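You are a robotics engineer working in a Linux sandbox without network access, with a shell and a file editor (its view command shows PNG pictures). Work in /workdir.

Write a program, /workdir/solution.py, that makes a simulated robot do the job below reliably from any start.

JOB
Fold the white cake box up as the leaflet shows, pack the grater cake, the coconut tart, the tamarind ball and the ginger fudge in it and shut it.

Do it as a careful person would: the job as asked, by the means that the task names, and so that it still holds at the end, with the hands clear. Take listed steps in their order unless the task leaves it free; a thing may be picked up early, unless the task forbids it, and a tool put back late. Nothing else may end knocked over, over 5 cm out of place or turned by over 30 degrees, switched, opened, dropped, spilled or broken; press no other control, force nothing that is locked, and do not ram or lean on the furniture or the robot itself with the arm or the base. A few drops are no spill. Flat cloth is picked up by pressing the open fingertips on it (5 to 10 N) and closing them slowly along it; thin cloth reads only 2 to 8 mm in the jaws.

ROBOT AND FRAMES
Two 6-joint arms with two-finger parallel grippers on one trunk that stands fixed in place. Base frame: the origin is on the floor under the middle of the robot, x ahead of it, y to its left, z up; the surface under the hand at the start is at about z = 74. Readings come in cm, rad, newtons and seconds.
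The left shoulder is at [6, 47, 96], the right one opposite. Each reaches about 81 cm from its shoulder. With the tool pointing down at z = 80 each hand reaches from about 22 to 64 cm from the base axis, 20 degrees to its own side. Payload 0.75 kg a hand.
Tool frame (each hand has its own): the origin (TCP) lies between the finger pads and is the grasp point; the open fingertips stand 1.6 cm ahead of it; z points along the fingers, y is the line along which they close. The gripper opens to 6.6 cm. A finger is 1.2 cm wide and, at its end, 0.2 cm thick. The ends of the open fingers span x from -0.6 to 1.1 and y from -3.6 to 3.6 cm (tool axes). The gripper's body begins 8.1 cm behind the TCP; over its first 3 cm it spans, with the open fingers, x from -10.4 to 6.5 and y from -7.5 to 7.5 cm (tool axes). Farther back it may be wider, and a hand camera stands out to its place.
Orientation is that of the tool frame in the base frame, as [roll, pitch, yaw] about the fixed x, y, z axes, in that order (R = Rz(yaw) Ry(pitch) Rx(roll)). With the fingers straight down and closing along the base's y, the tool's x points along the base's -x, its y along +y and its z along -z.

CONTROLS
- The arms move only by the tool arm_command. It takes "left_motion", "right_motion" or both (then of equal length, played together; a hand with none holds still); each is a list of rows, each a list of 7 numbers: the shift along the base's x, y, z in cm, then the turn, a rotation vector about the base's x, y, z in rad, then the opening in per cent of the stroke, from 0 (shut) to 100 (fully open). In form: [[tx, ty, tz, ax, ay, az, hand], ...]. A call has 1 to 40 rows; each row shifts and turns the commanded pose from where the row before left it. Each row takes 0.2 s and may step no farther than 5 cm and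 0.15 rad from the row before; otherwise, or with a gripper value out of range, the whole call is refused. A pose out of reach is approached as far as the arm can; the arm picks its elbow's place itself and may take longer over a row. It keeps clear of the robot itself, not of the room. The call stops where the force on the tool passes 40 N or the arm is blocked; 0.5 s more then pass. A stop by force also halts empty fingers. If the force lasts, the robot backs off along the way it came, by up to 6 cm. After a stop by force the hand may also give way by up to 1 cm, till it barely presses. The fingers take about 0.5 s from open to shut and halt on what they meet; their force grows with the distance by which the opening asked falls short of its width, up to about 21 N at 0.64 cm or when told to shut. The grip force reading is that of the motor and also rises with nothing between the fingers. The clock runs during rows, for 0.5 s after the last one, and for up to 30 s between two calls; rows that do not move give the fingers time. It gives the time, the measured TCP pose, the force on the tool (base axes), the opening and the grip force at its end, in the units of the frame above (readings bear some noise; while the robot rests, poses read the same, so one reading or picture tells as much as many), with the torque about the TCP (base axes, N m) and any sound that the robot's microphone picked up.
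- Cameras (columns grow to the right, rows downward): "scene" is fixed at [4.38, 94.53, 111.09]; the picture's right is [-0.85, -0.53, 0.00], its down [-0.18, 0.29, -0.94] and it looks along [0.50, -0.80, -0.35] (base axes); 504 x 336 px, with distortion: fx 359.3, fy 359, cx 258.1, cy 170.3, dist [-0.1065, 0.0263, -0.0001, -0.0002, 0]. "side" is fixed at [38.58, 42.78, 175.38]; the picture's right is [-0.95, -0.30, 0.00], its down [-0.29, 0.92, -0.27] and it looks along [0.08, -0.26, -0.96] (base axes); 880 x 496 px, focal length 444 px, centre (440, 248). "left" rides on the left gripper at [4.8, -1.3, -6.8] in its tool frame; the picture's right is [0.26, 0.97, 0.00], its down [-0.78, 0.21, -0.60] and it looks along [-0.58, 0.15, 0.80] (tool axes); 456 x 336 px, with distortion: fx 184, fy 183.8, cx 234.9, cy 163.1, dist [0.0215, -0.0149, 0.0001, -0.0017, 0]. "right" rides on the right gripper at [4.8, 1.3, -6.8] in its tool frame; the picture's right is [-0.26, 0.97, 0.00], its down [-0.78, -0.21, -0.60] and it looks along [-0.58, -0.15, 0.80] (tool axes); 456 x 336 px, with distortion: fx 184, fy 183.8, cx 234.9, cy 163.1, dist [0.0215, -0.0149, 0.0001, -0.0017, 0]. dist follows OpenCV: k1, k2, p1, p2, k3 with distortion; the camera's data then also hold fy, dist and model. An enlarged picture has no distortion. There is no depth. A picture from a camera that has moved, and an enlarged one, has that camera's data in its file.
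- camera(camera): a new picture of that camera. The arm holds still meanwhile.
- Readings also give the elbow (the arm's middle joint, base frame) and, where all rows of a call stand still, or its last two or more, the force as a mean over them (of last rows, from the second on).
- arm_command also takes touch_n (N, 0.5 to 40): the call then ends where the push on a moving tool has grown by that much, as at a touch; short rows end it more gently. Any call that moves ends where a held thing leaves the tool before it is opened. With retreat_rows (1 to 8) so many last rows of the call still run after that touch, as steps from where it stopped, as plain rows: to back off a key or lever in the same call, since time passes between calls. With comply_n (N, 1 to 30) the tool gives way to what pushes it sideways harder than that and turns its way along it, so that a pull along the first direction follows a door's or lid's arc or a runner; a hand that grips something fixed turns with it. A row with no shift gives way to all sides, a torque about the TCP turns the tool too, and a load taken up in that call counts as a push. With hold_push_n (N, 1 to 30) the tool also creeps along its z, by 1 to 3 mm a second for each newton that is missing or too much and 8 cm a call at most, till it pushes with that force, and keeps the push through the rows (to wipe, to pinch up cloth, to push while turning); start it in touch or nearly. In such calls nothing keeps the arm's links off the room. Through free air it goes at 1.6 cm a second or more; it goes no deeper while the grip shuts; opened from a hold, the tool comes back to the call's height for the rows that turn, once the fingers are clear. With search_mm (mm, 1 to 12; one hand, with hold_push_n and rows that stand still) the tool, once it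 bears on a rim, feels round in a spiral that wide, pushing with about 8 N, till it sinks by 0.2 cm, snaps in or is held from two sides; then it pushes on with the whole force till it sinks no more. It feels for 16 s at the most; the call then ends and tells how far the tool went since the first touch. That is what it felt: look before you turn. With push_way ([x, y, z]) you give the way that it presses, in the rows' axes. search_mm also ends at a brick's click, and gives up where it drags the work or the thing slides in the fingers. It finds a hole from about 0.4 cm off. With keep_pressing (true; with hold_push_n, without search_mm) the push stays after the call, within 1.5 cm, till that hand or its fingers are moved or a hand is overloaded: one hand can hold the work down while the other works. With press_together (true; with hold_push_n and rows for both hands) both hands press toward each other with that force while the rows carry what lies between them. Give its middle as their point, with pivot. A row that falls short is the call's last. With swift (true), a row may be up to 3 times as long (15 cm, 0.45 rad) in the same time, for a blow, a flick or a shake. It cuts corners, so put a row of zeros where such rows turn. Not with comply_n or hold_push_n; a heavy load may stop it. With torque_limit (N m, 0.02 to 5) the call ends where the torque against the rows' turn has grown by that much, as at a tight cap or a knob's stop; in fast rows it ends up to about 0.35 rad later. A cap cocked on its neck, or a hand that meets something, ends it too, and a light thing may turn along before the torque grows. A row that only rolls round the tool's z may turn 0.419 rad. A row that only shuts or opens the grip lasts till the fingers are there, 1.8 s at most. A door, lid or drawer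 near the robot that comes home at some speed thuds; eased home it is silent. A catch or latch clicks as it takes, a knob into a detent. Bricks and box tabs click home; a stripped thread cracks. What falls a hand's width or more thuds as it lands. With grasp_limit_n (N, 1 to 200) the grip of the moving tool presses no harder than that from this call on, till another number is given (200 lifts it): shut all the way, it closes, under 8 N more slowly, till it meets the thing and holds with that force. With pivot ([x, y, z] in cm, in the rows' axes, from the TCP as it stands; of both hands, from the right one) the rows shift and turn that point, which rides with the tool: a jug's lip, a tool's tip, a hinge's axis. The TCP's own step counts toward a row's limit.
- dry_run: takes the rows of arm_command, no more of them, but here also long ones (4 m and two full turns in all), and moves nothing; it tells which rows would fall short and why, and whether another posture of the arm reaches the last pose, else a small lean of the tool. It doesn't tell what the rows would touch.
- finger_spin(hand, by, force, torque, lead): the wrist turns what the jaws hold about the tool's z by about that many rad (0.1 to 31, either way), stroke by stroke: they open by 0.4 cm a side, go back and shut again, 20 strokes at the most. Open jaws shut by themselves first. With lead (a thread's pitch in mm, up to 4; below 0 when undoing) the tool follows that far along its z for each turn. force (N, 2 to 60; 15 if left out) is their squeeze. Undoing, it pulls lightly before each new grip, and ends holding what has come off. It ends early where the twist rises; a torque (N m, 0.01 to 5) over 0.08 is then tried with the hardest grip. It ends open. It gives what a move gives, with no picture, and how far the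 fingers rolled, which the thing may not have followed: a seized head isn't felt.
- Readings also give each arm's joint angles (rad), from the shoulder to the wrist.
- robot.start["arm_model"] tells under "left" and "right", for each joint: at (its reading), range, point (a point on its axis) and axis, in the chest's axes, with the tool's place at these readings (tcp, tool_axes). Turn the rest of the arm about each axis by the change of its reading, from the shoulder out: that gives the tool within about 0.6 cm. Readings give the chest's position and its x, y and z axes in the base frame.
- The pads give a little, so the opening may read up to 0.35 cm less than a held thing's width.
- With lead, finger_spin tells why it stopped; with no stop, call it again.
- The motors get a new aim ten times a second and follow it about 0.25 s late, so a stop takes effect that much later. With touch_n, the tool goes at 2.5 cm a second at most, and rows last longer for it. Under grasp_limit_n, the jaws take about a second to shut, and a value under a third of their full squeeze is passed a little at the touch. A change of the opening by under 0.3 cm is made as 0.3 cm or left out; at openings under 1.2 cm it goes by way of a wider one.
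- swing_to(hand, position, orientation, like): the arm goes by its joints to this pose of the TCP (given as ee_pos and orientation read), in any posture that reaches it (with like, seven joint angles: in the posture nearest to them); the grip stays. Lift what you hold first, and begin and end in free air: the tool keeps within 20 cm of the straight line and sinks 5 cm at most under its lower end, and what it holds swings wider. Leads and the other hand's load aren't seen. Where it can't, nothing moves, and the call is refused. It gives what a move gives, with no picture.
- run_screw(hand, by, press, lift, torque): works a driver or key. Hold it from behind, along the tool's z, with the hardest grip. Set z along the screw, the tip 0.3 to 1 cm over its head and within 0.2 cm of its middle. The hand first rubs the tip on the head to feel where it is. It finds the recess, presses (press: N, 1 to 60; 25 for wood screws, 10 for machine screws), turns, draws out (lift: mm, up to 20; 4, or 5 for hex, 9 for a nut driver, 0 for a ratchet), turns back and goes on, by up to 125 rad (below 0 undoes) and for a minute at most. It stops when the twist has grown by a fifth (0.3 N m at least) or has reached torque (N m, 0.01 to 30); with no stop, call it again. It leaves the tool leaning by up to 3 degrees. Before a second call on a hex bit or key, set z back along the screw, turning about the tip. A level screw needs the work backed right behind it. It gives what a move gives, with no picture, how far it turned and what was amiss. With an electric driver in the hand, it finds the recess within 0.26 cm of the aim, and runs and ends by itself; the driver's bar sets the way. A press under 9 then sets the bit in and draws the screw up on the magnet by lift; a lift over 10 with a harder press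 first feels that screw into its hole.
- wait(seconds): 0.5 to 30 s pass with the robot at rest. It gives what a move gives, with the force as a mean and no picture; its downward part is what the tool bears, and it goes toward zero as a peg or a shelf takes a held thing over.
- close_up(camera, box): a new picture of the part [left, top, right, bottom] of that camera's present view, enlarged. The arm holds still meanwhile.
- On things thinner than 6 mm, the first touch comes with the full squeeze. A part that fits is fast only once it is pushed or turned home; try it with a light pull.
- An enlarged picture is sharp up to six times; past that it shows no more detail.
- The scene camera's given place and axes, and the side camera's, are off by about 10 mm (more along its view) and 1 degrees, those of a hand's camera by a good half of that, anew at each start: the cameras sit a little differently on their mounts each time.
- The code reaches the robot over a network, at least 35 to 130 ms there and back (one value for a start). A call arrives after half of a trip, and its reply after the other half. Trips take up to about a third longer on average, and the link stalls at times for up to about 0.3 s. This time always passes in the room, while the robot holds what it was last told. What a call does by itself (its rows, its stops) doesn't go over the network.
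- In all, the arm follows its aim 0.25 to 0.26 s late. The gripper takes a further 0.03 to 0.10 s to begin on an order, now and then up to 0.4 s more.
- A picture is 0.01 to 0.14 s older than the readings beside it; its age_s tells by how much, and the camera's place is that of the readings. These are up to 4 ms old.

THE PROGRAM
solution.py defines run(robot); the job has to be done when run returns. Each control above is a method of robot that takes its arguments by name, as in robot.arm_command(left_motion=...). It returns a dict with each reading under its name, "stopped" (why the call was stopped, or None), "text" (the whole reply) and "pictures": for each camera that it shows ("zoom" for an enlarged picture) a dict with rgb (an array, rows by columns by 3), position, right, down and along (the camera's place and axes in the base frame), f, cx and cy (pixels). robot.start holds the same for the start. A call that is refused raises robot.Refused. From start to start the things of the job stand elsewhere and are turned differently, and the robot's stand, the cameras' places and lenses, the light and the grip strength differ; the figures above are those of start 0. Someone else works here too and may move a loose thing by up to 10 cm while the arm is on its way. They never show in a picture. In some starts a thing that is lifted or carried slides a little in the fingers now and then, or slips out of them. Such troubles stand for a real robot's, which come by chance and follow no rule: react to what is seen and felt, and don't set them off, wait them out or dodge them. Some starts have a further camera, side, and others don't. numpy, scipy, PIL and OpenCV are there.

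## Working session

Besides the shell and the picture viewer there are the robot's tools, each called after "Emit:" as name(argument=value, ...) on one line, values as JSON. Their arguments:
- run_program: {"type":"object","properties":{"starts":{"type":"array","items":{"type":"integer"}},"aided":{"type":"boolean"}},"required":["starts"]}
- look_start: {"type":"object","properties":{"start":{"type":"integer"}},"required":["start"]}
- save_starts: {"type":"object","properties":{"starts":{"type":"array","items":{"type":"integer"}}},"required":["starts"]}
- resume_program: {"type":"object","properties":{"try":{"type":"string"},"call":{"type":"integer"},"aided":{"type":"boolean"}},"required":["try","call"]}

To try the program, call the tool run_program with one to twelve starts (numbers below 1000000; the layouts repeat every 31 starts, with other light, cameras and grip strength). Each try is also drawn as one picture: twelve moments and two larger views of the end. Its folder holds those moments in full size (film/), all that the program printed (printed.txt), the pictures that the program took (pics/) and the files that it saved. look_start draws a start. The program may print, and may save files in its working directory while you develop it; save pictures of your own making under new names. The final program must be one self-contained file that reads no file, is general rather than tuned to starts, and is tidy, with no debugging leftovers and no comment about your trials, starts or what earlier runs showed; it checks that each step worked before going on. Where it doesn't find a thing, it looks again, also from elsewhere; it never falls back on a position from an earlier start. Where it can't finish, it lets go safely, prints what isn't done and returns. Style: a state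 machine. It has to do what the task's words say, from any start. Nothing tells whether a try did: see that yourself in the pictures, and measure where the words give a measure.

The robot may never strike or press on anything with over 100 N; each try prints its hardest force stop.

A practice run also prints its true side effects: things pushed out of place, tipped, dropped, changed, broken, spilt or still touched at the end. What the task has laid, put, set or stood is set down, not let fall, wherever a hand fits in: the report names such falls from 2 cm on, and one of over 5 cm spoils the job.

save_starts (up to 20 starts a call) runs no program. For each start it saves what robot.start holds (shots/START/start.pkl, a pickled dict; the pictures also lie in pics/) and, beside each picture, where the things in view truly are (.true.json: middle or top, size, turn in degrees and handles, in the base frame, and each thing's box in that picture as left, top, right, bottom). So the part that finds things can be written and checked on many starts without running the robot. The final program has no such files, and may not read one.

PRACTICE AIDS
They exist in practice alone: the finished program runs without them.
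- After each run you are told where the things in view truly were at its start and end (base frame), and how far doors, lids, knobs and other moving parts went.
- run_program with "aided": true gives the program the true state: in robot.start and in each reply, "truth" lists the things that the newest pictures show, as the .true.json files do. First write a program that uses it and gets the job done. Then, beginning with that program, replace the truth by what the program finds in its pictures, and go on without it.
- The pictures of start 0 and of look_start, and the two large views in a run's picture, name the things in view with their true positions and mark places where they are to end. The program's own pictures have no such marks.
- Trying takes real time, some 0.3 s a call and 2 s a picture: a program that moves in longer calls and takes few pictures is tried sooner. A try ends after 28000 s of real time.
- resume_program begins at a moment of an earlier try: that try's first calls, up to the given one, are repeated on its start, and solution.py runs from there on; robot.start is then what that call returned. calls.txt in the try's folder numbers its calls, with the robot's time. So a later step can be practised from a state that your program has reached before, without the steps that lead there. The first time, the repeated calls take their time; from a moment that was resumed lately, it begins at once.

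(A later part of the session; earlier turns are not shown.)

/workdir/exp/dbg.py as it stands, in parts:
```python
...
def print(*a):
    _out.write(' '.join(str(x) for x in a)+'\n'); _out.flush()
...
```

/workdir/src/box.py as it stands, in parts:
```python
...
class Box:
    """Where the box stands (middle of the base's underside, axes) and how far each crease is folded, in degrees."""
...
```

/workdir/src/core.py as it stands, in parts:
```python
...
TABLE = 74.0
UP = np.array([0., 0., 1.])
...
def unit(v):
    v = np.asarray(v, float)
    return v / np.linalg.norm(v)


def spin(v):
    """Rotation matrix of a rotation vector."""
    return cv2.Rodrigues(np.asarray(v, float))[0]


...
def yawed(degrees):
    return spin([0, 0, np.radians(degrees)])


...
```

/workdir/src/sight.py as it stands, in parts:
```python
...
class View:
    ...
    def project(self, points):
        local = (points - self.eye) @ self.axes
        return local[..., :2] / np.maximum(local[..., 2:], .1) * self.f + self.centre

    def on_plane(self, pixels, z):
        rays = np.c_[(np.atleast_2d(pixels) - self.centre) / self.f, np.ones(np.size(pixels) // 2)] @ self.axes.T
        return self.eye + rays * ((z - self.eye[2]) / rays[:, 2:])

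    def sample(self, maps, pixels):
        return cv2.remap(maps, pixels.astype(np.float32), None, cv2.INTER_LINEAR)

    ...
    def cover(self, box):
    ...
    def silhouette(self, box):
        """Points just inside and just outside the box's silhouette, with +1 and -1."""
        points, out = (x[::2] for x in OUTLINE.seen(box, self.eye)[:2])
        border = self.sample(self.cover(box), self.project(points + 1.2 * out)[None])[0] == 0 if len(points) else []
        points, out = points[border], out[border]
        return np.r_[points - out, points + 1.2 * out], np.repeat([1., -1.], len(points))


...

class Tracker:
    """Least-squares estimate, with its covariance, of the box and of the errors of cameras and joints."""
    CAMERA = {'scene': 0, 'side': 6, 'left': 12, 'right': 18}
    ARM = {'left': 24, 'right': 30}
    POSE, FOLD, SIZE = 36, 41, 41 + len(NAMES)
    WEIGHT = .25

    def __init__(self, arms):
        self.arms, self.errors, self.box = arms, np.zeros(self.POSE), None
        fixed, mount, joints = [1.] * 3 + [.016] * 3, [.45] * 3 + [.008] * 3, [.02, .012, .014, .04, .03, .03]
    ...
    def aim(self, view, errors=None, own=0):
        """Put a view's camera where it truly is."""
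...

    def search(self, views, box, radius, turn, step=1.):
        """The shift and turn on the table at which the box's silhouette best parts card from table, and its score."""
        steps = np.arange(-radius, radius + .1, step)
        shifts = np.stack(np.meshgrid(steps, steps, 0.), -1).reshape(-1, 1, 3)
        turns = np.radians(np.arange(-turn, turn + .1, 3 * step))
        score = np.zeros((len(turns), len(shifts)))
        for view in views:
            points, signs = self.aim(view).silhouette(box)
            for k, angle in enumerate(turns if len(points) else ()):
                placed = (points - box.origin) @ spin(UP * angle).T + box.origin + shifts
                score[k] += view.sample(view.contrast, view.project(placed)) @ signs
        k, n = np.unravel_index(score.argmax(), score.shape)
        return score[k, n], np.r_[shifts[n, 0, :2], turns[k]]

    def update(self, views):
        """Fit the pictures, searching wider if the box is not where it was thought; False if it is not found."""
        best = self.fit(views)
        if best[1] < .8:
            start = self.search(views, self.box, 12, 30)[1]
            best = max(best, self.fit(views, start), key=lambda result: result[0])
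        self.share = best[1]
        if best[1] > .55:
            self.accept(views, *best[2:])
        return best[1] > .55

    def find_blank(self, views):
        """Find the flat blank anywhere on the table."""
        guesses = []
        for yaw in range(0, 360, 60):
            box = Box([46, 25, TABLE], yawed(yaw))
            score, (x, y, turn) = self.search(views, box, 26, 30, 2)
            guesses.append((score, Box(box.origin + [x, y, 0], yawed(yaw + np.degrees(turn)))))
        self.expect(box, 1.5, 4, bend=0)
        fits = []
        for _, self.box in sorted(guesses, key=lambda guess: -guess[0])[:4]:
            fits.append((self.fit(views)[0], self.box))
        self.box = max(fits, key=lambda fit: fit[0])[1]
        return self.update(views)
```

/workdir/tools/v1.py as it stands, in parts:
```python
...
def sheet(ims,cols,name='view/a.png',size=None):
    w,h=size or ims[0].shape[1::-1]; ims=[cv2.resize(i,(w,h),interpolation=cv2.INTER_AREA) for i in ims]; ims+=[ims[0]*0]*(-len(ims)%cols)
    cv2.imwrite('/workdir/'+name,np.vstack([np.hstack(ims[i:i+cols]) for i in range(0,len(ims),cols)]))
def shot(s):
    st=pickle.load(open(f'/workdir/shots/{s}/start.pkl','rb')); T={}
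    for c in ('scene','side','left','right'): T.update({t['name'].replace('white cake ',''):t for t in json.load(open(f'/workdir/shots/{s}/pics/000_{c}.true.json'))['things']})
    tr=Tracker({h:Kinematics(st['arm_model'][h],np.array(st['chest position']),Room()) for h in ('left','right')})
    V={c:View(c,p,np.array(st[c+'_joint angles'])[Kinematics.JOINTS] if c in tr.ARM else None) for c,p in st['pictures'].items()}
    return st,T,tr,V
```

```bash
cd /workdir; cat > tools/s1.py <<'E'
import sys; sys.path.insert(0,'/workdir/tools')
from v1 import *
ims=[]
for s in map(int,sys.argv[1:]):
    for c in ('scene','side','left','right'): ims.append(cv2.imread(f'shots/{s}/pics/000_{c}.png'))
sheet(ims,4,size=(456,300))
E
python3 tools/s1.py 0 4 5 12 17; python3 - <<E
import json
for t in json.load(open('/workdir/shots/0/pics/000_side.true.json'))['things']:
    if 'box ' not in t['name']: print(t)
E
```

```text
{'name': 'white cake box', 'centre': [41.0, 19.8, 74.1], 'size': [16.3, 17.3, 0.3], 'yaw': 17.0, 'tilt': 0, 'foot_top_z': [74.0, 74.3], 'box': [424, 236, 496, 311]}
{'name': 'grater cake', 'centre': [45.0, -8.2, 75.5], 'size': [4.2, 4.2, 2.2], 'yaw': -69.0, 'tilt': 0, 'foot_top_z': [74.4, 76.6], 'box': [471, 151, 489, 169]}
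{'name': 'coconut tart', 'centre': [47.3, -15.9, 75.4], 'size': [5.1, 5.1, 2.1], 'yaw': -73.0, 'tilt': 0, 'foot_top_z': [74.4, 76.5], 'box': [469, 122, 490, 143]}
{'name': 'tamarind ball', 'centre': [53.0, -5.7, 75.7], 'size': [3.3, 3.3, 2.6], 'yaw': -73.0, 'tilt': 0, 'foot_top_z': [74.4, 77.0], 'box': [439, 153, 453, 167]}
{'name': 'ginger fudge', 'centre': [55.4, -13.4, 75.4], 'size': [5.0, 3.0, 2.0], 'yaw': 7.0, 'tilt': 0, 'foot_top_z': [74.4, 76.4], 'box': [435, 123, 457, 140]}
{'name': 'cooling tray', 'centre': [50.2, -10.8, 74.6], 'size': [18.0, 19.0, 1.2], 'yaw': -73.0, 'tilt': 0, 'foot_top_z': [74.0, 75.2], 'box': [424, 115, 502, 181]}
```

View /workdir/view/a.png

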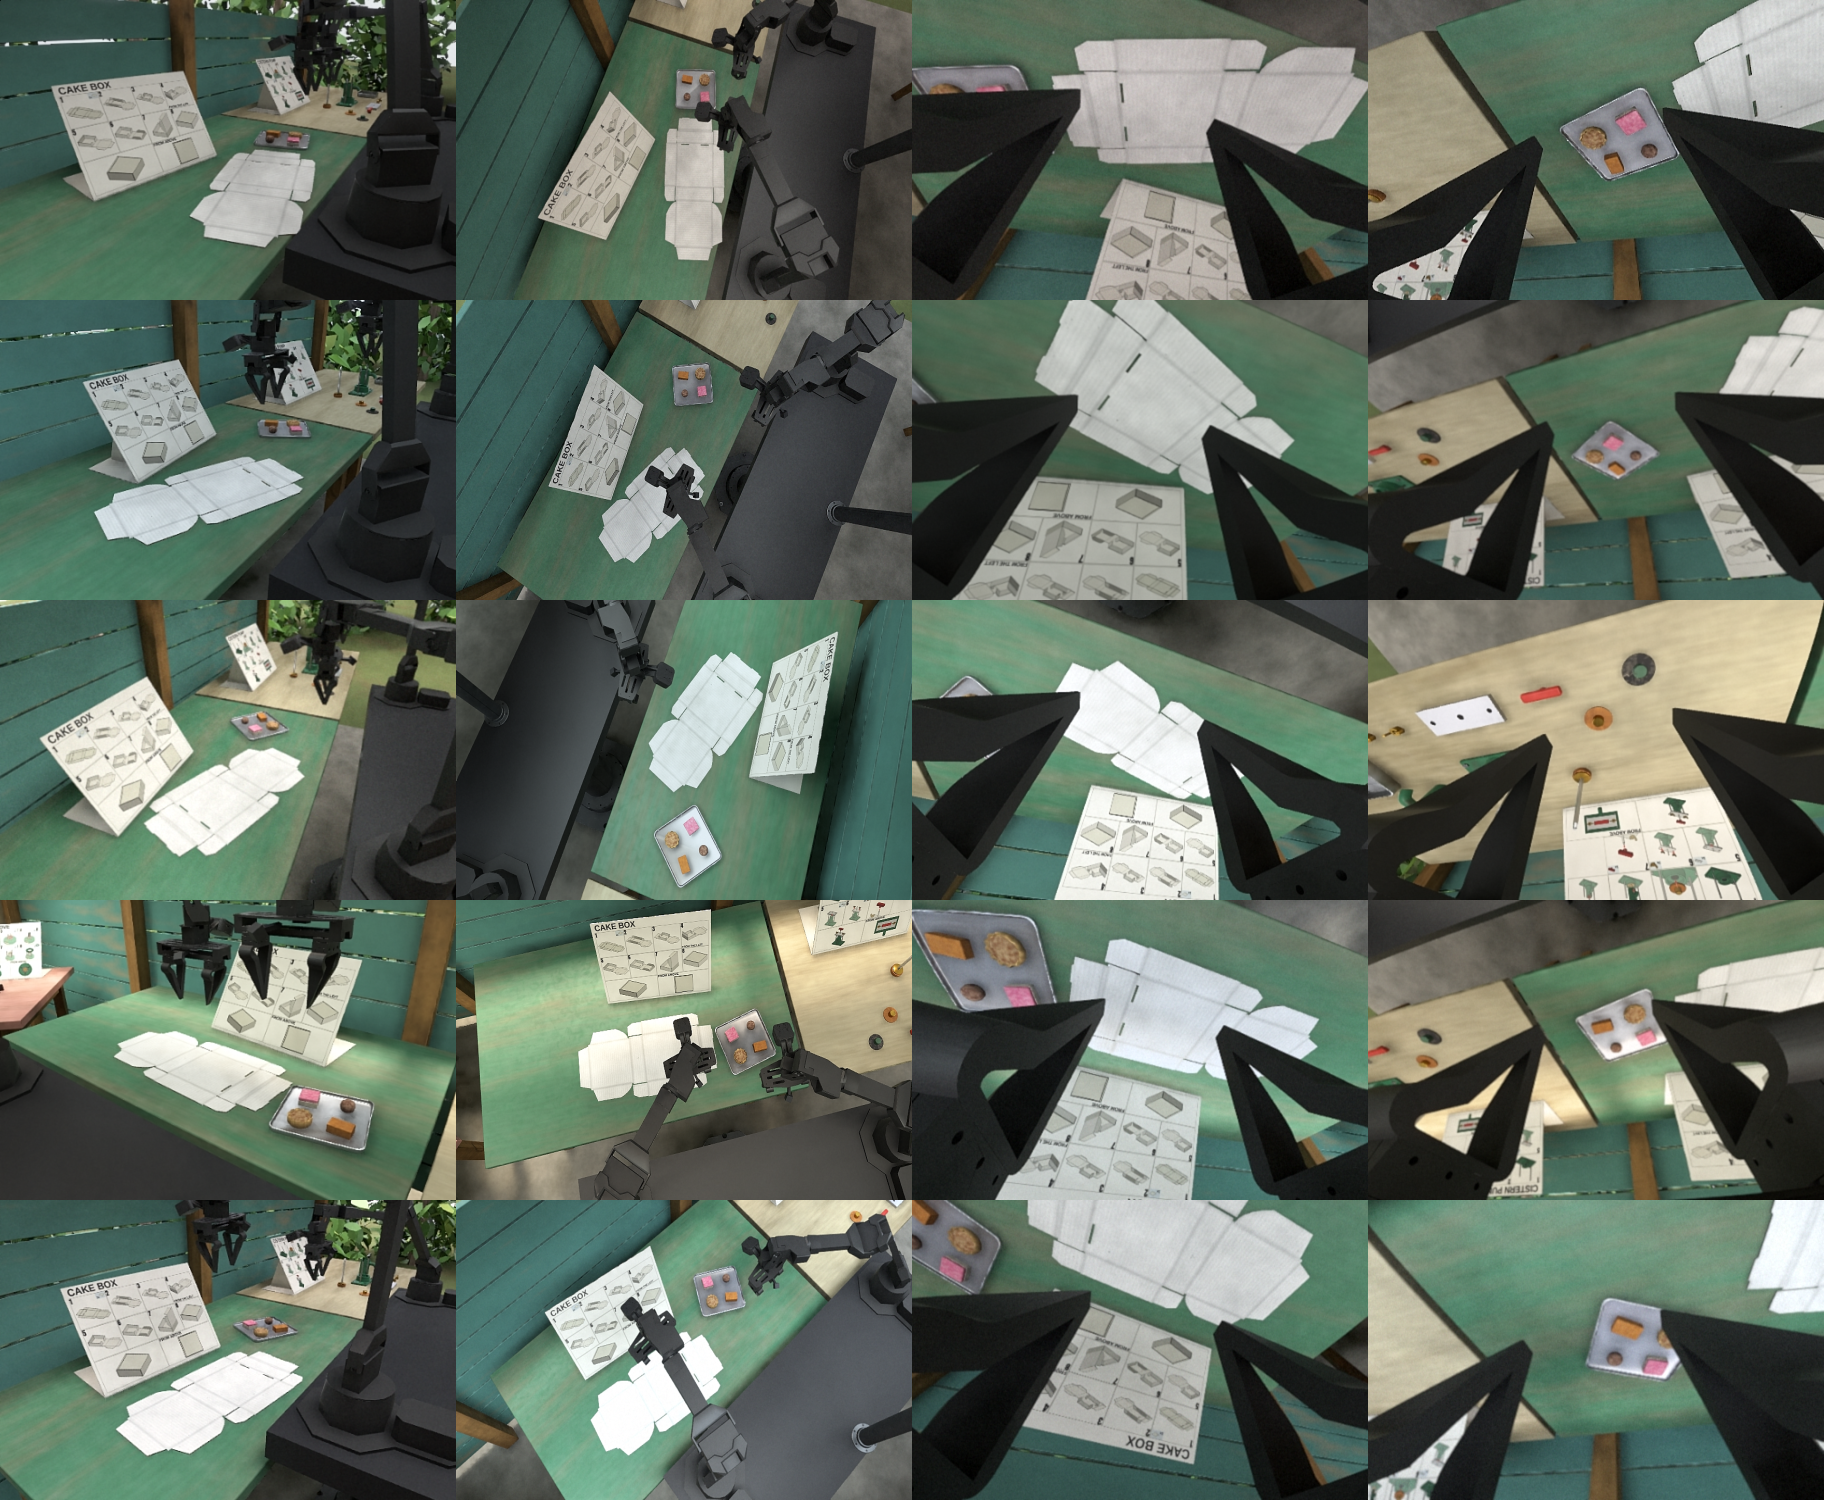

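```bash
cd /workdir; cat > tools/t4.py <<'E'
import sys; sys.path.insert(0,'/workdir/tools')
from v1 import *
from scipy.optimize import minimize
out={}
for s in range(31):
    st,T,tr,V=shot(s); ok=tr.find_blank(list(V.values())); out[s]=(tr.errors,tr.box.origin,tr.box.yaw,tr.share,tr.P)
    if not ok or np.linalg.norm(tr.box.origin-T['box']['centre'])>1.5: print('BAD',s,tr.share)
pickle.dump(out,open('view/found.pkl','wb'))
print({n:{tuple(shot(s)[1].get(n,{'size':[]})['size']) for s in range(0,40,3)} for n in ('grater cake','coconut tart','tamarind ball','ginger fudge','cooling tray')})
E
python3 tools/t4.py
cat >> tools/v1.py <<'E'
def found(s):
    st,T,tr,V=shot(s); e,o,y,_,P=pickle.load(open('/workdir/view/found.pkl','rb'))[s]; tr.errors,tr.box,tr.P=e,Box(o,yawed(y)),P
    for v in V.values(): tr.aim(v)
    return st,T,tr,V
E
cat > tools/t5.py <<'E'
import sys; sys.path.insert(0,'/workdir/tools')
from v1 import *
from scipy.optimize import differential_evolution as de
for s in (0,4,5,12,17):
    st,T,tr,V=found(s)
    def score(p):
        x,y,yaw,w,h,l,z0=p; u=np.linspace(-1,1,25)[1:-1]; o=np.ones_like(u); P=np.r_[np.c_[u,o],np.c_[u,-o],np.c_[o,u],np.c_[-o,u]]; N=np.r_[np.c_[0*u,o],np.c_[0*u,-o],np.c_[o,0*u],np.c_[-o,0*u]]
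        A=yawed(yaw); a,b=A[:,1],A@[np.sin(l),0,np.cos(l)]; t=0
        for d in (.25,.6,1.2):
          for sg in (1,-1):
            Q=P*[w/2,h/2]+[0,h/2]-sg*d*N; W=np.array([x,y,74+z0])+Q[:,:1]*a+Q[:,1:]*b
            t+=sg*sum(v.sample(v.contrast,v.project(W)[None]).sum() for v in V.values())
        return -t
    r=de(score,[(52,80),(15,50),(-35,35),(28,50),(22,36),(.2,.7),(0,.01)],seed=1,maxiter=60,popsize=14,polish=False); print(s,r.x,r.fun)
E
python3 tools/t5.py
```

```text
BAD 11 0.9740034662045061
{'grater cake': {(4.2, 4.2, 2.2)}, 'coconut tart': {(5.1, 5.1, 2.1)}, 'tamarind ball': {(3.3, 3.3, 2.6)}, 'ginger fudge': {(5.0, 3.0, 2.0)}, 'cooling tray': {(), (18.0, 19.0, 1.2)}}
0 [64.01 35.9  -8.96 42.1  30.23  0.51  0.01] -1031.726318359375
4 [69.44 23.17  7.7  41.61 30.29  0.52  0.01] -1124.1341552734375
5 [71.19 33.92  2.89 42.26 30.25  0.53  0.01] -1039.46142578125
12 [70.33 22.07 -6.87 42.06 30.29  0.52  0.01] -935.8966674804688
17 [58.99 42.66 -9.08 41.72 30.19  0.52  0.01] -1151.8424072265625
```

```bash
cd /workdir; python3 - <<'E'
s=open('src/sight.py').read()
a=s.index('    def search(self, views, box'); b=s.index('    def update(self')
s=s[:a]+s[b:]
s=s.replace('''class Tracker:
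''','''def search(views, outline, origin, radius, turn, step=1.):
    """The shift and turn on the table at which a pale thing's outline(view) best parts it from the green around."""
    steps = np.arange(-radius, radius + .01, step)
    shifts = np.stack(np.meshgrid(steps, steps, 0.), -1).reshape(-1, 1, 3)
    turns = np.radians(np.arange(-turn, turn + .01, 3 * step))
    score = np.zeros((len(turns), len(shifts)))
    for view in views:
        points, signs = outline(view)
        for k, angle in enumerate(turns if len(points) else ()):
            placed = (points - origin) @ spin(UP * angle).T + origin + shifts
            score[k] += view.sample(view.contrast, view.project(placed)) @ signs
    k, n = np.unravel_index(score.argmax(), score.shape)
    return score[k, n], shifts[n, 0], np.degrees(turns[k])


class Tracker:
''')
s=s.replace('''            start = self.search(views, self.box, 12, 30)[1]
            best = max(best, self.fit(views, start), key=lambda result: result[0])''','''            _, shift, turn = self.search(views, self.box, 12, 30)
            best = max(best, self.fit(views, np.r_[shift[:2], np.radians(turn)]), key=lambda result: result[0])''')
s=s.replace('''    def update(self, views):''','''    def search(self, views, box, *extent):
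        return search(views, lambda view: self.aim(view).silhouette(box), box.origin, *extent)

    def update(self, views):''')
s=s.replace('''            score, (x, y, turn) = self.search(views, box, 26, 30, 2)
            guesses.append((score, Box(box.origin + [x, y, 0], yawed(yaw + np.degrees(turn)))))''','''            score, shift, turn = self.search(views, box, 26, 30, 2)
            guesses.append((score, Box(box.origin + shift, yawed(yaw + turn))))''')
open('src/sight.py','w').write(s)
E
cat > src/room.py <<'E'


# ---------------------------------------------------------------- leaflet, table, tray and sweets

TRAY, TRAY_FLOOR = np.array([18., 19., 1.2]), .4


def find_sheet(views, origin, yaw, corners, radius, turn):
    """Place and turn of a pale four-sided thing, given its corners in its own axes; and how well it fits, 0 to 1."""
    sides = np.roll(corners, -1, 0) - corners
    border = np.concatenate([corners + sides * k for k in np.linspace(.05, .95, 12)])
    inward = np.tile([unit(side) for side in np.roll(sides, -1, 0)], (12, 1))
    for step in (1.5, .3):
        points = np.r_[border + max(step, .5) * inward, border - max(step, .5) * inward] @ yawed(yaw).T + origin
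        signs = np.repeat([1., -1.], len(border))
        score, shift, by = search(views, lambda view: (points, signs), origin, radius, turn, step)
        origin, yaw, radius, turn = origin + shift, yaw + by, 1.8, 5.4
    return origin, yaw, score / (sum(view.sample(view.known, view.project(points)[None]).sum() for view in views) + 20)


class Room:
    """What the arms must keep off: the table, the robot's stand and the leaflet on its easel."""
    LEAFLET = np.array([[0, -21, 0], [0, 21, 0], [15.1, 21, 26.2], [15.1, -21, 26.2]])

    def __init__(self):
        self.foot, self.facing, self.top = np.array([58., 35., TABLE]), np.eye(3), None

    def survey(self, views, box):
        """Find the leaflet and the outline of the green table top."""
        foot, yaw, fit = find_sheet(views, np.array([68., 33., TABLE]), 0, self.LEAFLET, 21, 27)
        cells = np.stack(np.meshgrid(np.arange(100.), np.arange(-70., 100), TABLE), -1)[:, :, 0]
        green = np.zeros(cells.shape[:2], np.uint8)
        for view in views:
            if view.name != 'scene':
                red, leaf, blue = view.colour.transpose(2, 0, 1)
                table = (leaf - red > .15) & (leaf - blue > .08) & (view.known > 0) | (view.cover(box) > 0)
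                green |= view.sample(np.uint8(table), view.project(cells))
        _, parts, stats, _ = cv2.connectedComponentsWithStats(cv2.morphologyEx(green, cv2.MORPH_OPEN, np.ones((5, 5))))
        if fit < .3 or len(stats) < 2:
            return False
        self.foot, self.facing = foot, yawed(yaw)
        self.top = cv2.convexHull(np.float32(cells[parts == 1 + stats[1:, -1].argmax()][:, :2]))
        return True

    def inside(self, point):
        """How far a point lies inside the table's edge."""
        return cv2.pointPolygonTest(self.top, (float(point[0]), float(point[1])), True)

    def off_leaflet(self, points):
        x, y, z = ((points - self.foot) @ self.facing).T
        return np.maximum.reduce([z * .5 - x * .866, np.abs(y) - 21, z - 26.2]).min()

    def clearance(self, points):
        stand = np.maximum(points[:, 0] - 19, points[:, 2] - 86).min()
        return min(points[:, 2].min() - TABLE, stand, self.off_leaflet(points))


def find_tray(views, near, yaw, radius, turn):
    corners = np.array([[-.5, -.5, 1], [.5, -.5, 1], [.5, .5, 1], [-.5, .5, 1]]) * TRAY
    return find_sheet(views, np.r_[near[:2], TABLE], yaw, corners, radius, turn)


def ring(*levels):
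    angles = np.linspace(0, 2 * np.pi, 16, endpoint=False)
    return np.array([[r * np.cos(a), r * np.sin(a), z] for r, z in levels for a in angles])


def block(x, y, z):
    return np.array([[a * x / 2, b * y / 2, c * z] for a in (-1, 1) for b in (-1, 1) for c in (0, 1)])


# name: (corners of its solid, log of red over green and of green over blue)
SWEETS = {'coconut tart': (ring((2.1, 0), (2.55, 1.3), (1.5, 2.1)), (.3, .5)),
          'grater cake': (block(4.2, 4.2, 2.2), (.5, -.2)),
          'ginger fudge': (block(5, 3, 2), (.55, .9)),
          'tamarind ball': (ring((.9, 0), (1.5, .6), (1.65, 1.3), (1.4, 2), (.6, 2.6)), (.4, .3))}


def blobs(view, room, floor):
    """Patches of warm colour on the table: mask, colour and rough place."""
    warmth = view.colour[..., :2] - view.colour[..., 1:]
    warm = np.uint8((warmth[..., 0] > .13) & (view.colour[..., 0] > -2.1))
    warm = cv2.morphologyEx(cv2.morphologyEx(warm, cv2.MORPH_CLOSE, np.ones((2, 2))), cv2.MORPH_OPEN, np.ones((4, 4)))
    count, parts, _, middles = cv2.connectedComponentsWithStats(warm)
    places = view.on_plane(middles, floor + 1.1) - 1.1 * UP
    return [(parts == k, np.median(warmth[parts == k], axis=0), places[k]) for k in range(1, count) if room.inside(places[k]) > 0]


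def find_sweets(view, room, floor):
    """The sweets in a picture, standing at the height of a floor: name -> (overlap with its solid, place, yaw)."""
    found = {}
    for mask, colour, place in blobs(view, room, floor):
        name = min(SWEETS, key=lambda name: np.linalg.norm(colour - SWEETS[name][1]))
        middle, solid = np.argwhere(mask).mean(0)[::-1], SWEETS[name][0]
        for yaw in range(0, 180, 4 if len(solid) == 8 else 180):
            for _ in range(3):
                hull = cv2.convexHull(np.float32(view.project(solid @ yawed(yaw).T + place)))
                m = cv2.moments(hull)
                seen, drawn = view.on_plane([middle, np.array([m['m10'], m['m01']]) / (m['m00'] + 1e-9)], floor + 1.1)
                place = place + seen - drawn
            drawn = cv2.fillConvexPoly(np.zeros(mask.shape, np.uint8), np.int32(hull * 8), 1, shift=3) > 0
            overlap = (drawn & mask).sum() / (drawn | mask).sum()
            if overlap > found.get(name, (.45,))[0]:
                found[name] = overlap, place, yaw
    return found
E
cat > tools/t6.py <<'E'
import sys; sys.path.insert(0,'/workdir/tools')
from v1 import *
C={n:[] for n in SWEETS}; L={}
for s in range(31):
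    st,T,tr,V=found(s); r=Room(); ok=r.survey(list(V.values()),tr.box); r2=Room(); ok2=r2.survey([V[c] for c in ('scene','left','right')],tr.box)
    e=lambda r,y:next((x for x in range(60) if r.inside((x,y))>=0),99); end=next(y for y in range(-70,0) if r.inside((45,y))>=0)
    print(s,int(ok),int(ok2),'foot',r.foot[:2].round(),round(Box(r.foot,r.facing).yaw),'d',(r2.foot-r.foot)[:2].round(1),'edge',[e(r,y) for y in (-15,10,40)],[e(r2,y) for y in (-15,10,40)],'end',end,'box',np.round(T['box']['centre'][:2]),T['box']['yaw'],'tray',np.round(T['cooling tray']['centre'][:2]) if 'cooling tray' in T else '')
    L[s]=(r.foot,r.facing,r.top,T)
    for c in ('right','left','side'):
        for m,col,p in blobs(V[c],r,74.4):
            for n in SWEETS:
                if n in T and np.linalg.norm(p[:2]-T[n]['centre'][:2])<2: C[n].append(col)
for n,c in C.items(): print(n,len(c),np.percentile(c,(0,5,50,95,100),axis=0).T.round(2).tolist())
pickle.dump(L,open('view/rooms.pkl','wb'))
E
python3 tools/t6.py
```

```text
0 1 1 foot [64. 36.] -9 d [0.3 0. ] edge [23, 23, 23] [24, 24, 23] end -32 box [41. 20.] 17.0 tray [ 50. -11.]
1 1 1 foot [75. 15.] 5 d [0. 0.] edge [28, 28, 28] [28, 29, 29] end -37 box [51. 27.] 15.0 tray 
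2 1 1 foot [64. 36.] -12 d [0. 0.] edge [22, 22, 21] [22, 23, 29] end -26 box [38. 21.] -33.0 tray 
3 1 1 foot [72. 39.] -16 d [-0.6  0. ] edge [28, 28, 28] [29, 30, 30] end -23 box [52. 31.] -27.0 tray [50. -4.]
4 1 1 foot [70. 23.] 8 d [0. 0.] edge [27, 28, 28] [28, 28, 28] end -32 box [48. 30.] -20.0 tray 
5 1 1 foot [71. 34.] 3 d [-0.3  0. ] edge [29, 29, 29] [33, 31, 30] end -32 box [54. 34.] 160.0 tray 
6 1 1 foot [73. 22.] 4 d [ 0.  -0.3] edge [27, 25, 23] [28, 26, 25] end -31 box [40. 28.] 16.0 tray [ 48. -10.]
7 1 1 foot [69. 26.] -4 d [0. 0.] edge [33, 34, 35] [33, 34, 35] end -22 box [52. 26.] 1.0 tray [50. -6.]
8 1 1 foot [68. 33.] 4 d [-0.3  0.3] edge [29, 29, 29] [52, 32, 30] end -28 box [42. 31.] 4.0 tray [46. -3.]
9 1 1 foot [66. 48.] 4 d [0.3 0. ] edge [27, 27, 27] [28, 29, 30] end -22 box [47. 28.] -4.0 tray [46. -4.]
10 1 1 foot [71. 20.] 4 d [ 0.3 -0.3] edge [23, 23, 23] [24, 25, 26] end -33 box [48. 29.] 35.0 tray [44. -4.]
11 1 1 foot [72. 28.] 14 d [0.  0.3] edge [29, 28, 28] [29, 30, 30] end -23 box [52. 42.] 10.0 tray 
12 1 1 foot [70. 22.] -6 d [-0.3  0. ] edge [28, 29, 29] [28, 29, 31] end -26 box [50. 24.] -4.0 tray [48. -8.]
13 1 1 foot [74. 36.] -1 d [-0.3  0. ] edge [28, 29, 31] [28, 29, 31] end -27 box [54. 34.] 2.0 tray [46. -2.]
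14 1 1 foot [72. 38.] 1 d [-0.3  0. ] edge [28, 28, 28] [30, 30, 29] end -28 box [56. 34.] 9.0 tray [ 49. -12.]
15 1 1 foot [70. 29.] 0 d [-0.3  0.3] edge [29, 29, 29] [99, 33, 29] end -32 box [45. 21.] -8.0 tray 
16 1 1 foot [72. 36.] 12 d [0. 0.] edge [28, 28, 28] [99, 31, 32] end -27 box [52. 32.] -10.0 tray [45. -3.]
17 1 1 foot [59. 43.] -9 d [ 0.  -0.3] edge [19, 19, 19] [21, 23, 25] end -32 box [40. 37.] -8.0 tray [53. -0.]
18 1 1 foot [75. 28.] -1 d [-0.3  0. ] edge [33, 33, 33] [34, 33, 33] end -21 box [53. 35.] -8.0 tray [50. -3.]
19 1 1 foot [77. 31.] -2 d [0. 0.] edge [28, 28, 28] [29, 30, 30] end -26 box [54. 26.] -25.0 tray [50. -8.]
20 1 1 foot [64. 31.] -18 d [0. 0.] edge [23, 23, 23] [99, 33, 26] end -31 box [46. 30.] -17.0 tray [ 48. -11.]
21 1 1 foot [71. 38.] -12 d [0.3 0. ] edge [29, 29, 29] [29, 51, 99] end -33 box [48. 34.] -22.0 tray 
22 1 1 foot [73. 33.] 7 d [-0.3  0. ] edge [33, 33, 33] [99, 35, 34] end -32 box [52. 23.] 17.0 tray 
23 1 1 foot [66. 25.] 3 d [-0.3 -0.3] edge [24, 24, 24] [99, 30, 27] end -28 box [39. 32.] -6.0 tray [41. -2.]
24 1 1 foot [62. 41.] -14 d [0. 0.] edge [20, 20, 20] [24, 27, 31] end -32 box [40. 27.] -22.0 tray [52. -6.]
25 1 1 foot [68. 33.] 0 d [-0.3  0.3] edge [23, 22, 22] [23, 23, 25] end -27 box [37. 28.] -19.0 tray [46. -8.]
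26 1 1 foot [60. 29.] 14 d [ 0.  -0.3] edge [19, 20, 22] [25, 24, 22] end -32 box [38. 24.] -13.0 tray [ 52. -11.]
27 1 1 foot [66. 40.] -3 d [-0.3 -0.3] edge [52, 30, 29] [99, 42, 33] end -8 box [48. 33.] 6.0 tray Traceback (most recent call last):
  File "/workdir/tools/t6.py", line 6, in <module>
    e=lambda r,y:next((x for x in range(60) if r.inside((x,y))>=0),99); end=next(y for y in range(-70,0) if r.inside((45,y))>=0)
                                                                            ~~~~^^^^^^^^^^^^^^^^^^^^^^^^^^^^^^^^^^^^^^^^^^^^^^^^
StopIteration
```

```bash
cd /workdir; grep -l "grab_front" exp/e*.py | tail -3; for f in $(grep -l "grab_front" exp/e*.py | tail -1) $(grep -l "catch(r,180" exp/e*.py | tail -1) $(grep -l "backstop" exp/e*.py | tail -2); do echo "## $f"; cat $f; done; cat runs/049*/out.txt | head -30
```

```text
exp/e22.py
exp/e26.py
exp/e28.py
## exp/e28.py
def run(robot):
    r=DRig(robot); r.look(); park(r)
    place(r,(42.5,22.5),8)
    r.left.move([(r.W(0,20,16),None,None)],step=4); hold(r,r.right,r.W(0,-16.5,.3),F=15,tilt=30); lift_lid(r); park(r)
    hold(r,r.left,r.W(0,24,.3),F=5,height=16)
    grab_front(r,3.1,X=-4); away(r.left)
    raise_to(r,9.5)
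    r.save()
## exp/e56.py
def run(robot):
    r=DRig(robot); r.look(); h=r.left; h.opening=4; h.shift(-8*h.R[:,2])
    carry(r,(39.5,17),-16,Y=0); away(h,4); r.say('start')
    he=lambda Y:(Y-13.59)*np.sin(np.radians(r.T['lid']['now']))+.15
    catch(r,180,7.66,-24.5,4.1,he(24.5),D=2.3); away(h,5); r.say('')
    catch(r,0,7.66,24.5,4.1,he(24.5),D=2.3); away(h,5); r.say('')
    catch(r,270,29.86,0,3.97,he(33.8),D=2.2); away(h,5); r.say('')
    flatten(r,270,29.86,0,3.97,a0=72,end=172,F=10,over=1.)
    r.say('end',pic=(20,18))
    r.save()
## exp/e71.py
def run(robot):
    r=DRig(robot); r.look(); h=r.left; h.opening=4; r.right.opening=0
    r.right.press(12,4,keep_pressing=True)
    r.T.setdefault('lid flap',{'now':100}); r.T.setdefault('lid',{'now':4}); raise_lid(r); away(h,4); h.shift(r.B@[0,10,0])
    back_wall(r)
    away(r.right,10); print('MARK',r.n)
    backstop(r)
    shut(r,[(35,45,5,55),(60,45,5,55),(85,50,5,45),(90,60,5,38),(90,70,6,32),(90,78,7,28),(90,84,8,22),(90,90,10,20)])
    h.press(6,8); r.say('pressed',pic=(0,17)); away(h,8); r.say('off',pic=(0,17)); r.right.shift(r.B@[0,-4,6]); r.call('wait',seconds=20); r.say('end',pic=(0,17))
    r.save()
## exp/e72.py
def run(robot):
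    r=DRig(robot); r.look(); h=r.left; h.opening=0; r.right.opening=0
    r.right.press(10,4,keep_pressing=True); away(h,10)
    r.T.setdefault('left lid wing',{'now':90}); r.T.setdefault('right lid wing',{'now':84}); r.T.setdefault('lid flap',{'now':96})
    print(r.T['lid']['now'],beta(r))
    hold(r,h,r.W(0,22,.3),F=8,tilt=5,height=20); away(h,8); r.say('flattened',pic=(15,20)); print(beta(r))
    crease2(r,'right lid wing',22,4.1); crease2(r,'left lid wing',22,4.1); away(h,6); r.say('',pic=(15,20)); print(beta(r))
    poke2(r,[(34,5.5,46,1),(32,.5,46,1),(28.8,.5,46,5),(28,3.5,50,5),(21.7,9.3,55,6),(16.4,9.3,55,4),(12.2,10,55,4),(8.7,10,55,4),(14,10,55,4),(26,10,55,6)])
    print('MARK',r.n)
    away(r.right,10); park(r); away(h,12)
    carry(r,(34.5,10),-19,Y=0); away(h,8); h.move([(r.W(-8,25,25),None,None)],step=4)
    pack(r,'tamarind ball',3.3,2,3.3,None)
    pack(r,'ginger fudge',-3.3,2.6,3,(0,180))
    pack(r,'grater cake',3.3,-3.8,4.2,(0,90,180,270))
    pack(r,'coconut tart',-3.1,-3.6,5.1,None); away(r.right,4)
    backstop(r); print('MARK',r.n)
    r.save()
11 drag t 10.2 l w 0.0 tip [ -0.2 -15.6   3.1] F [-1.  2. -5.] [39.9, 22.0, 74.2] 16.0 0 
20 drag t 21.4 l w 0.0 tip [ 0.2 31.6  4.9] F [-3.  1. -7.] [42.5, 22.1, 74.1] 9.0 0 
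27 hold t 29.6 r w 0.0 tip [ -0.  -16.4   0.8] F [-11. -10.  17.] [42.9, 22.8, 74.2] 10.0 0 
   plan left (0, True) 0.25 [-0.4  0.4  2.2  0.5  0.7 -0.7]
   edge [20.15  0.12 -0.01] [ 2.8 17.7  4.7]
42 58 [11.14 -0.17 16.9 ] t 49.5 l w 6.6 tip [ 0.1 21.8 18. ] F [-7. 10.  5.] [43.1, 22.6, 74.2] 11.0 0 lidflap=8 lid=55
45 off t 52.0 l w 6.6 tip [-0.5 30.7 14.3] F [-11.  -2.  -2.] [43.2, 22.6, 74.2] 10.0 0 lid=14
50 hold t 60.2 l w 0.0 tip [ 0.3 24.6  0.2] F [-2.  1. 17.] [42.9, 22.1, 75.6] 10.0 5 lid=8 bwall=-3
   plan right (0, False) 0.22 [ 0.7  0.9  1.2  1.   0.8 -0.1]
55 under [ 3.11 -0.15  0.84] t 64.8 r w 6.6 tip [ -3.9 -14.7   3.2] F [-12.  -8.   4.] [42.9, 22.1, 75.4] 10.0 4 lid=7 bwall=-3
58 shut [1.79 0.58 1.37] t 67.8 r w 0.31 tip [ -4.1 -15.4   1.5] F [ 8. 11.  0.] [42.7, 21.8, 74.2] 9.0 1 innerwall=19 walltop=13 fwall=5 bwall=-3
63 ramp t 73.6 r w 0.2 tip [ -4.1 -14.3   9.3] F [-1.  0. -6.] [42.7, 19.9, 77.8] 11.0 16 innerwall=15 walltop=7 fwall=7 lid=15
```

```bash
cd /workdir; grep -h "catch(r" exp/e3[0-9].py exp/e4[0-3].py | tail -5; cat runs/067*/out.txt | cut -c1-170 | head -24; python3 - <<'E'
import re
s=open('tools/t6.py').read()
s=s.replace("end=next(y for y in range(-70,0) if r.inside((45,y))>=0)","end=r.top[:,0,1].min()").replace("    print(s,int(ok)","    if s>26: print(s,int(ok)")
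open('tools/t6.py','w').write(s)
E
python3 tools/t6.py
```

```text
    catch(r,180,8.15,0,4.9,3.8,drop=True,wait=3); away(r.left,6)
    catch(r,0,8.15,-2,4.9,4.3,drop=True,flat=(8,14,20))
    catch(r,180,8.15,0,4.9,3.8,drop=True); away(r.left,6)
    catch(r,0,8.15,-2,4.9,4.3,drop=True)
3 start r w0.2 tip [ -4.  -15.1   2. ] F [ 0 -1  2] [42.9, 20.9, 74.2] 11 0 Lfear=-11 Lside=86 Rfear=-10 Rside=83 fwall=9 innerwall=22 walltop=11
   plan (0, 1) 0.25 [ 0.6  0.6  1.5 -0.2  0.9 -0.7]
9 flat [-2.6 -0.1  2.2] l w3.3 tip [ 4.2 -0.2  2.1] F [ 2  4 12] [42.6, 21.0, 74.1] 12 0 Rbear=-10 Rfear=-13 Rside=141
11 free l w4.0 tip [ 8.2 -0.5  6. ] F [-2  2 -6] [42.6, 21.0, 74.2] 12 0 Rbear=0 Rfear=-10 Rside=84
   plan (0, 1) 0.25 [ 0.6  0.6  1.5 -0.2  0.9 -0.7]
17 flat [-2.5 -0.2  2.2] l w3.3 tip [4.2 0.  2.1] F [ 3  2 12] [42.4, 21.0, 74.1] 13 0 Lbear=-10 Rbear=-10 Rfear=-13 Rside=141
19 free l w3.9 tip [ 8.  -0.4  6.1] F [-2  1 -6] [42.4, 21.0, 74.2] 13 0 Rbear=0 Rfear=-10 Rside=84
   plan (0, 1) 0.25 [ 0.6  0.6  1.6 -0.2  0.9 -0.6]
26 flat [-2.6 -0.2  2.1] l w3.2 tip [4.  0.1 1.9] F [ 1  3 12] [42.3, 21.0, 74.1] 13 0 Rbear=-22 Rfear=-22 Rside=146 fwall=7
28 free l w4.0 tip [ 8.2 -0.2  6.2] F [-2  1 -6] [42.2, 21.0, 74.2] 13 0 Rbear=-10 Rfear=-10 Rside=87 innerwall=24
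30 wait l w4.0 tip [ 8.5 -0.4  6.9] F [ 2 -3 -3] [42.2, 21.0, 74.2] 13 0 
32 wait l w4.0 tip [ 8.6 -0.4  7.2] F [ 2 -2 -2] [42.2, 21.0, 74.2] 13 0 
34 wait l w4.0 tip [ 8.5 -0.5  7.4] F [ 1 -1 -1] [42.3, 21.0, 74.2] 13 0 
27 1 1 foot [66. 40.] -3 d [-0.3 -0.3] edge [52, 30, 29] [99, 42, 33] end -23.0 box [48. 33.] 6.0 tray 
28 1 1 foot [70. 28.] -16 d [0. 0.] edge [99, 31, 29] [99, 32, 30] end 3.0 box [46. 29.] -19.0 tray [47. -6.]
29 1 1 foot [73. 20.] 9 d [0. 0.] edge [28, 28, 28] [28, 28, 29] end -33.0 box [51. 35.] -6.0 tray [ 49. -11.]
30 1 1 foot [64. 36.] -5 d [-0.3  0. ] edge [19, 19, 19] [25, 26, 26] end -33.0 box [41. 26.] -13.0 tray [ 47. -11.]
coconut tart 73 [[0.19, 0.21, 0.23, 0.24, 0.25], [0.26, 0.27, 0.3, 0.32, 0.34]]
grater cake 67 [[0.3, 0.35, 0.45, 0.48, 0.49], [-0.2, -0.19, -0.17, -0.14, -0.11]]
ginger fudge 64 [[0.33, 0.36, 0.39, 0.41, 0.42], [0.4, 0.48, 0.55, 0.59, 0.6]]
tamarind ball 61 [[0.1, 0.2, 0.23, 0.25, 0.26], [0.04, 0.09, 0.13, 0.15, 0.16]]
```

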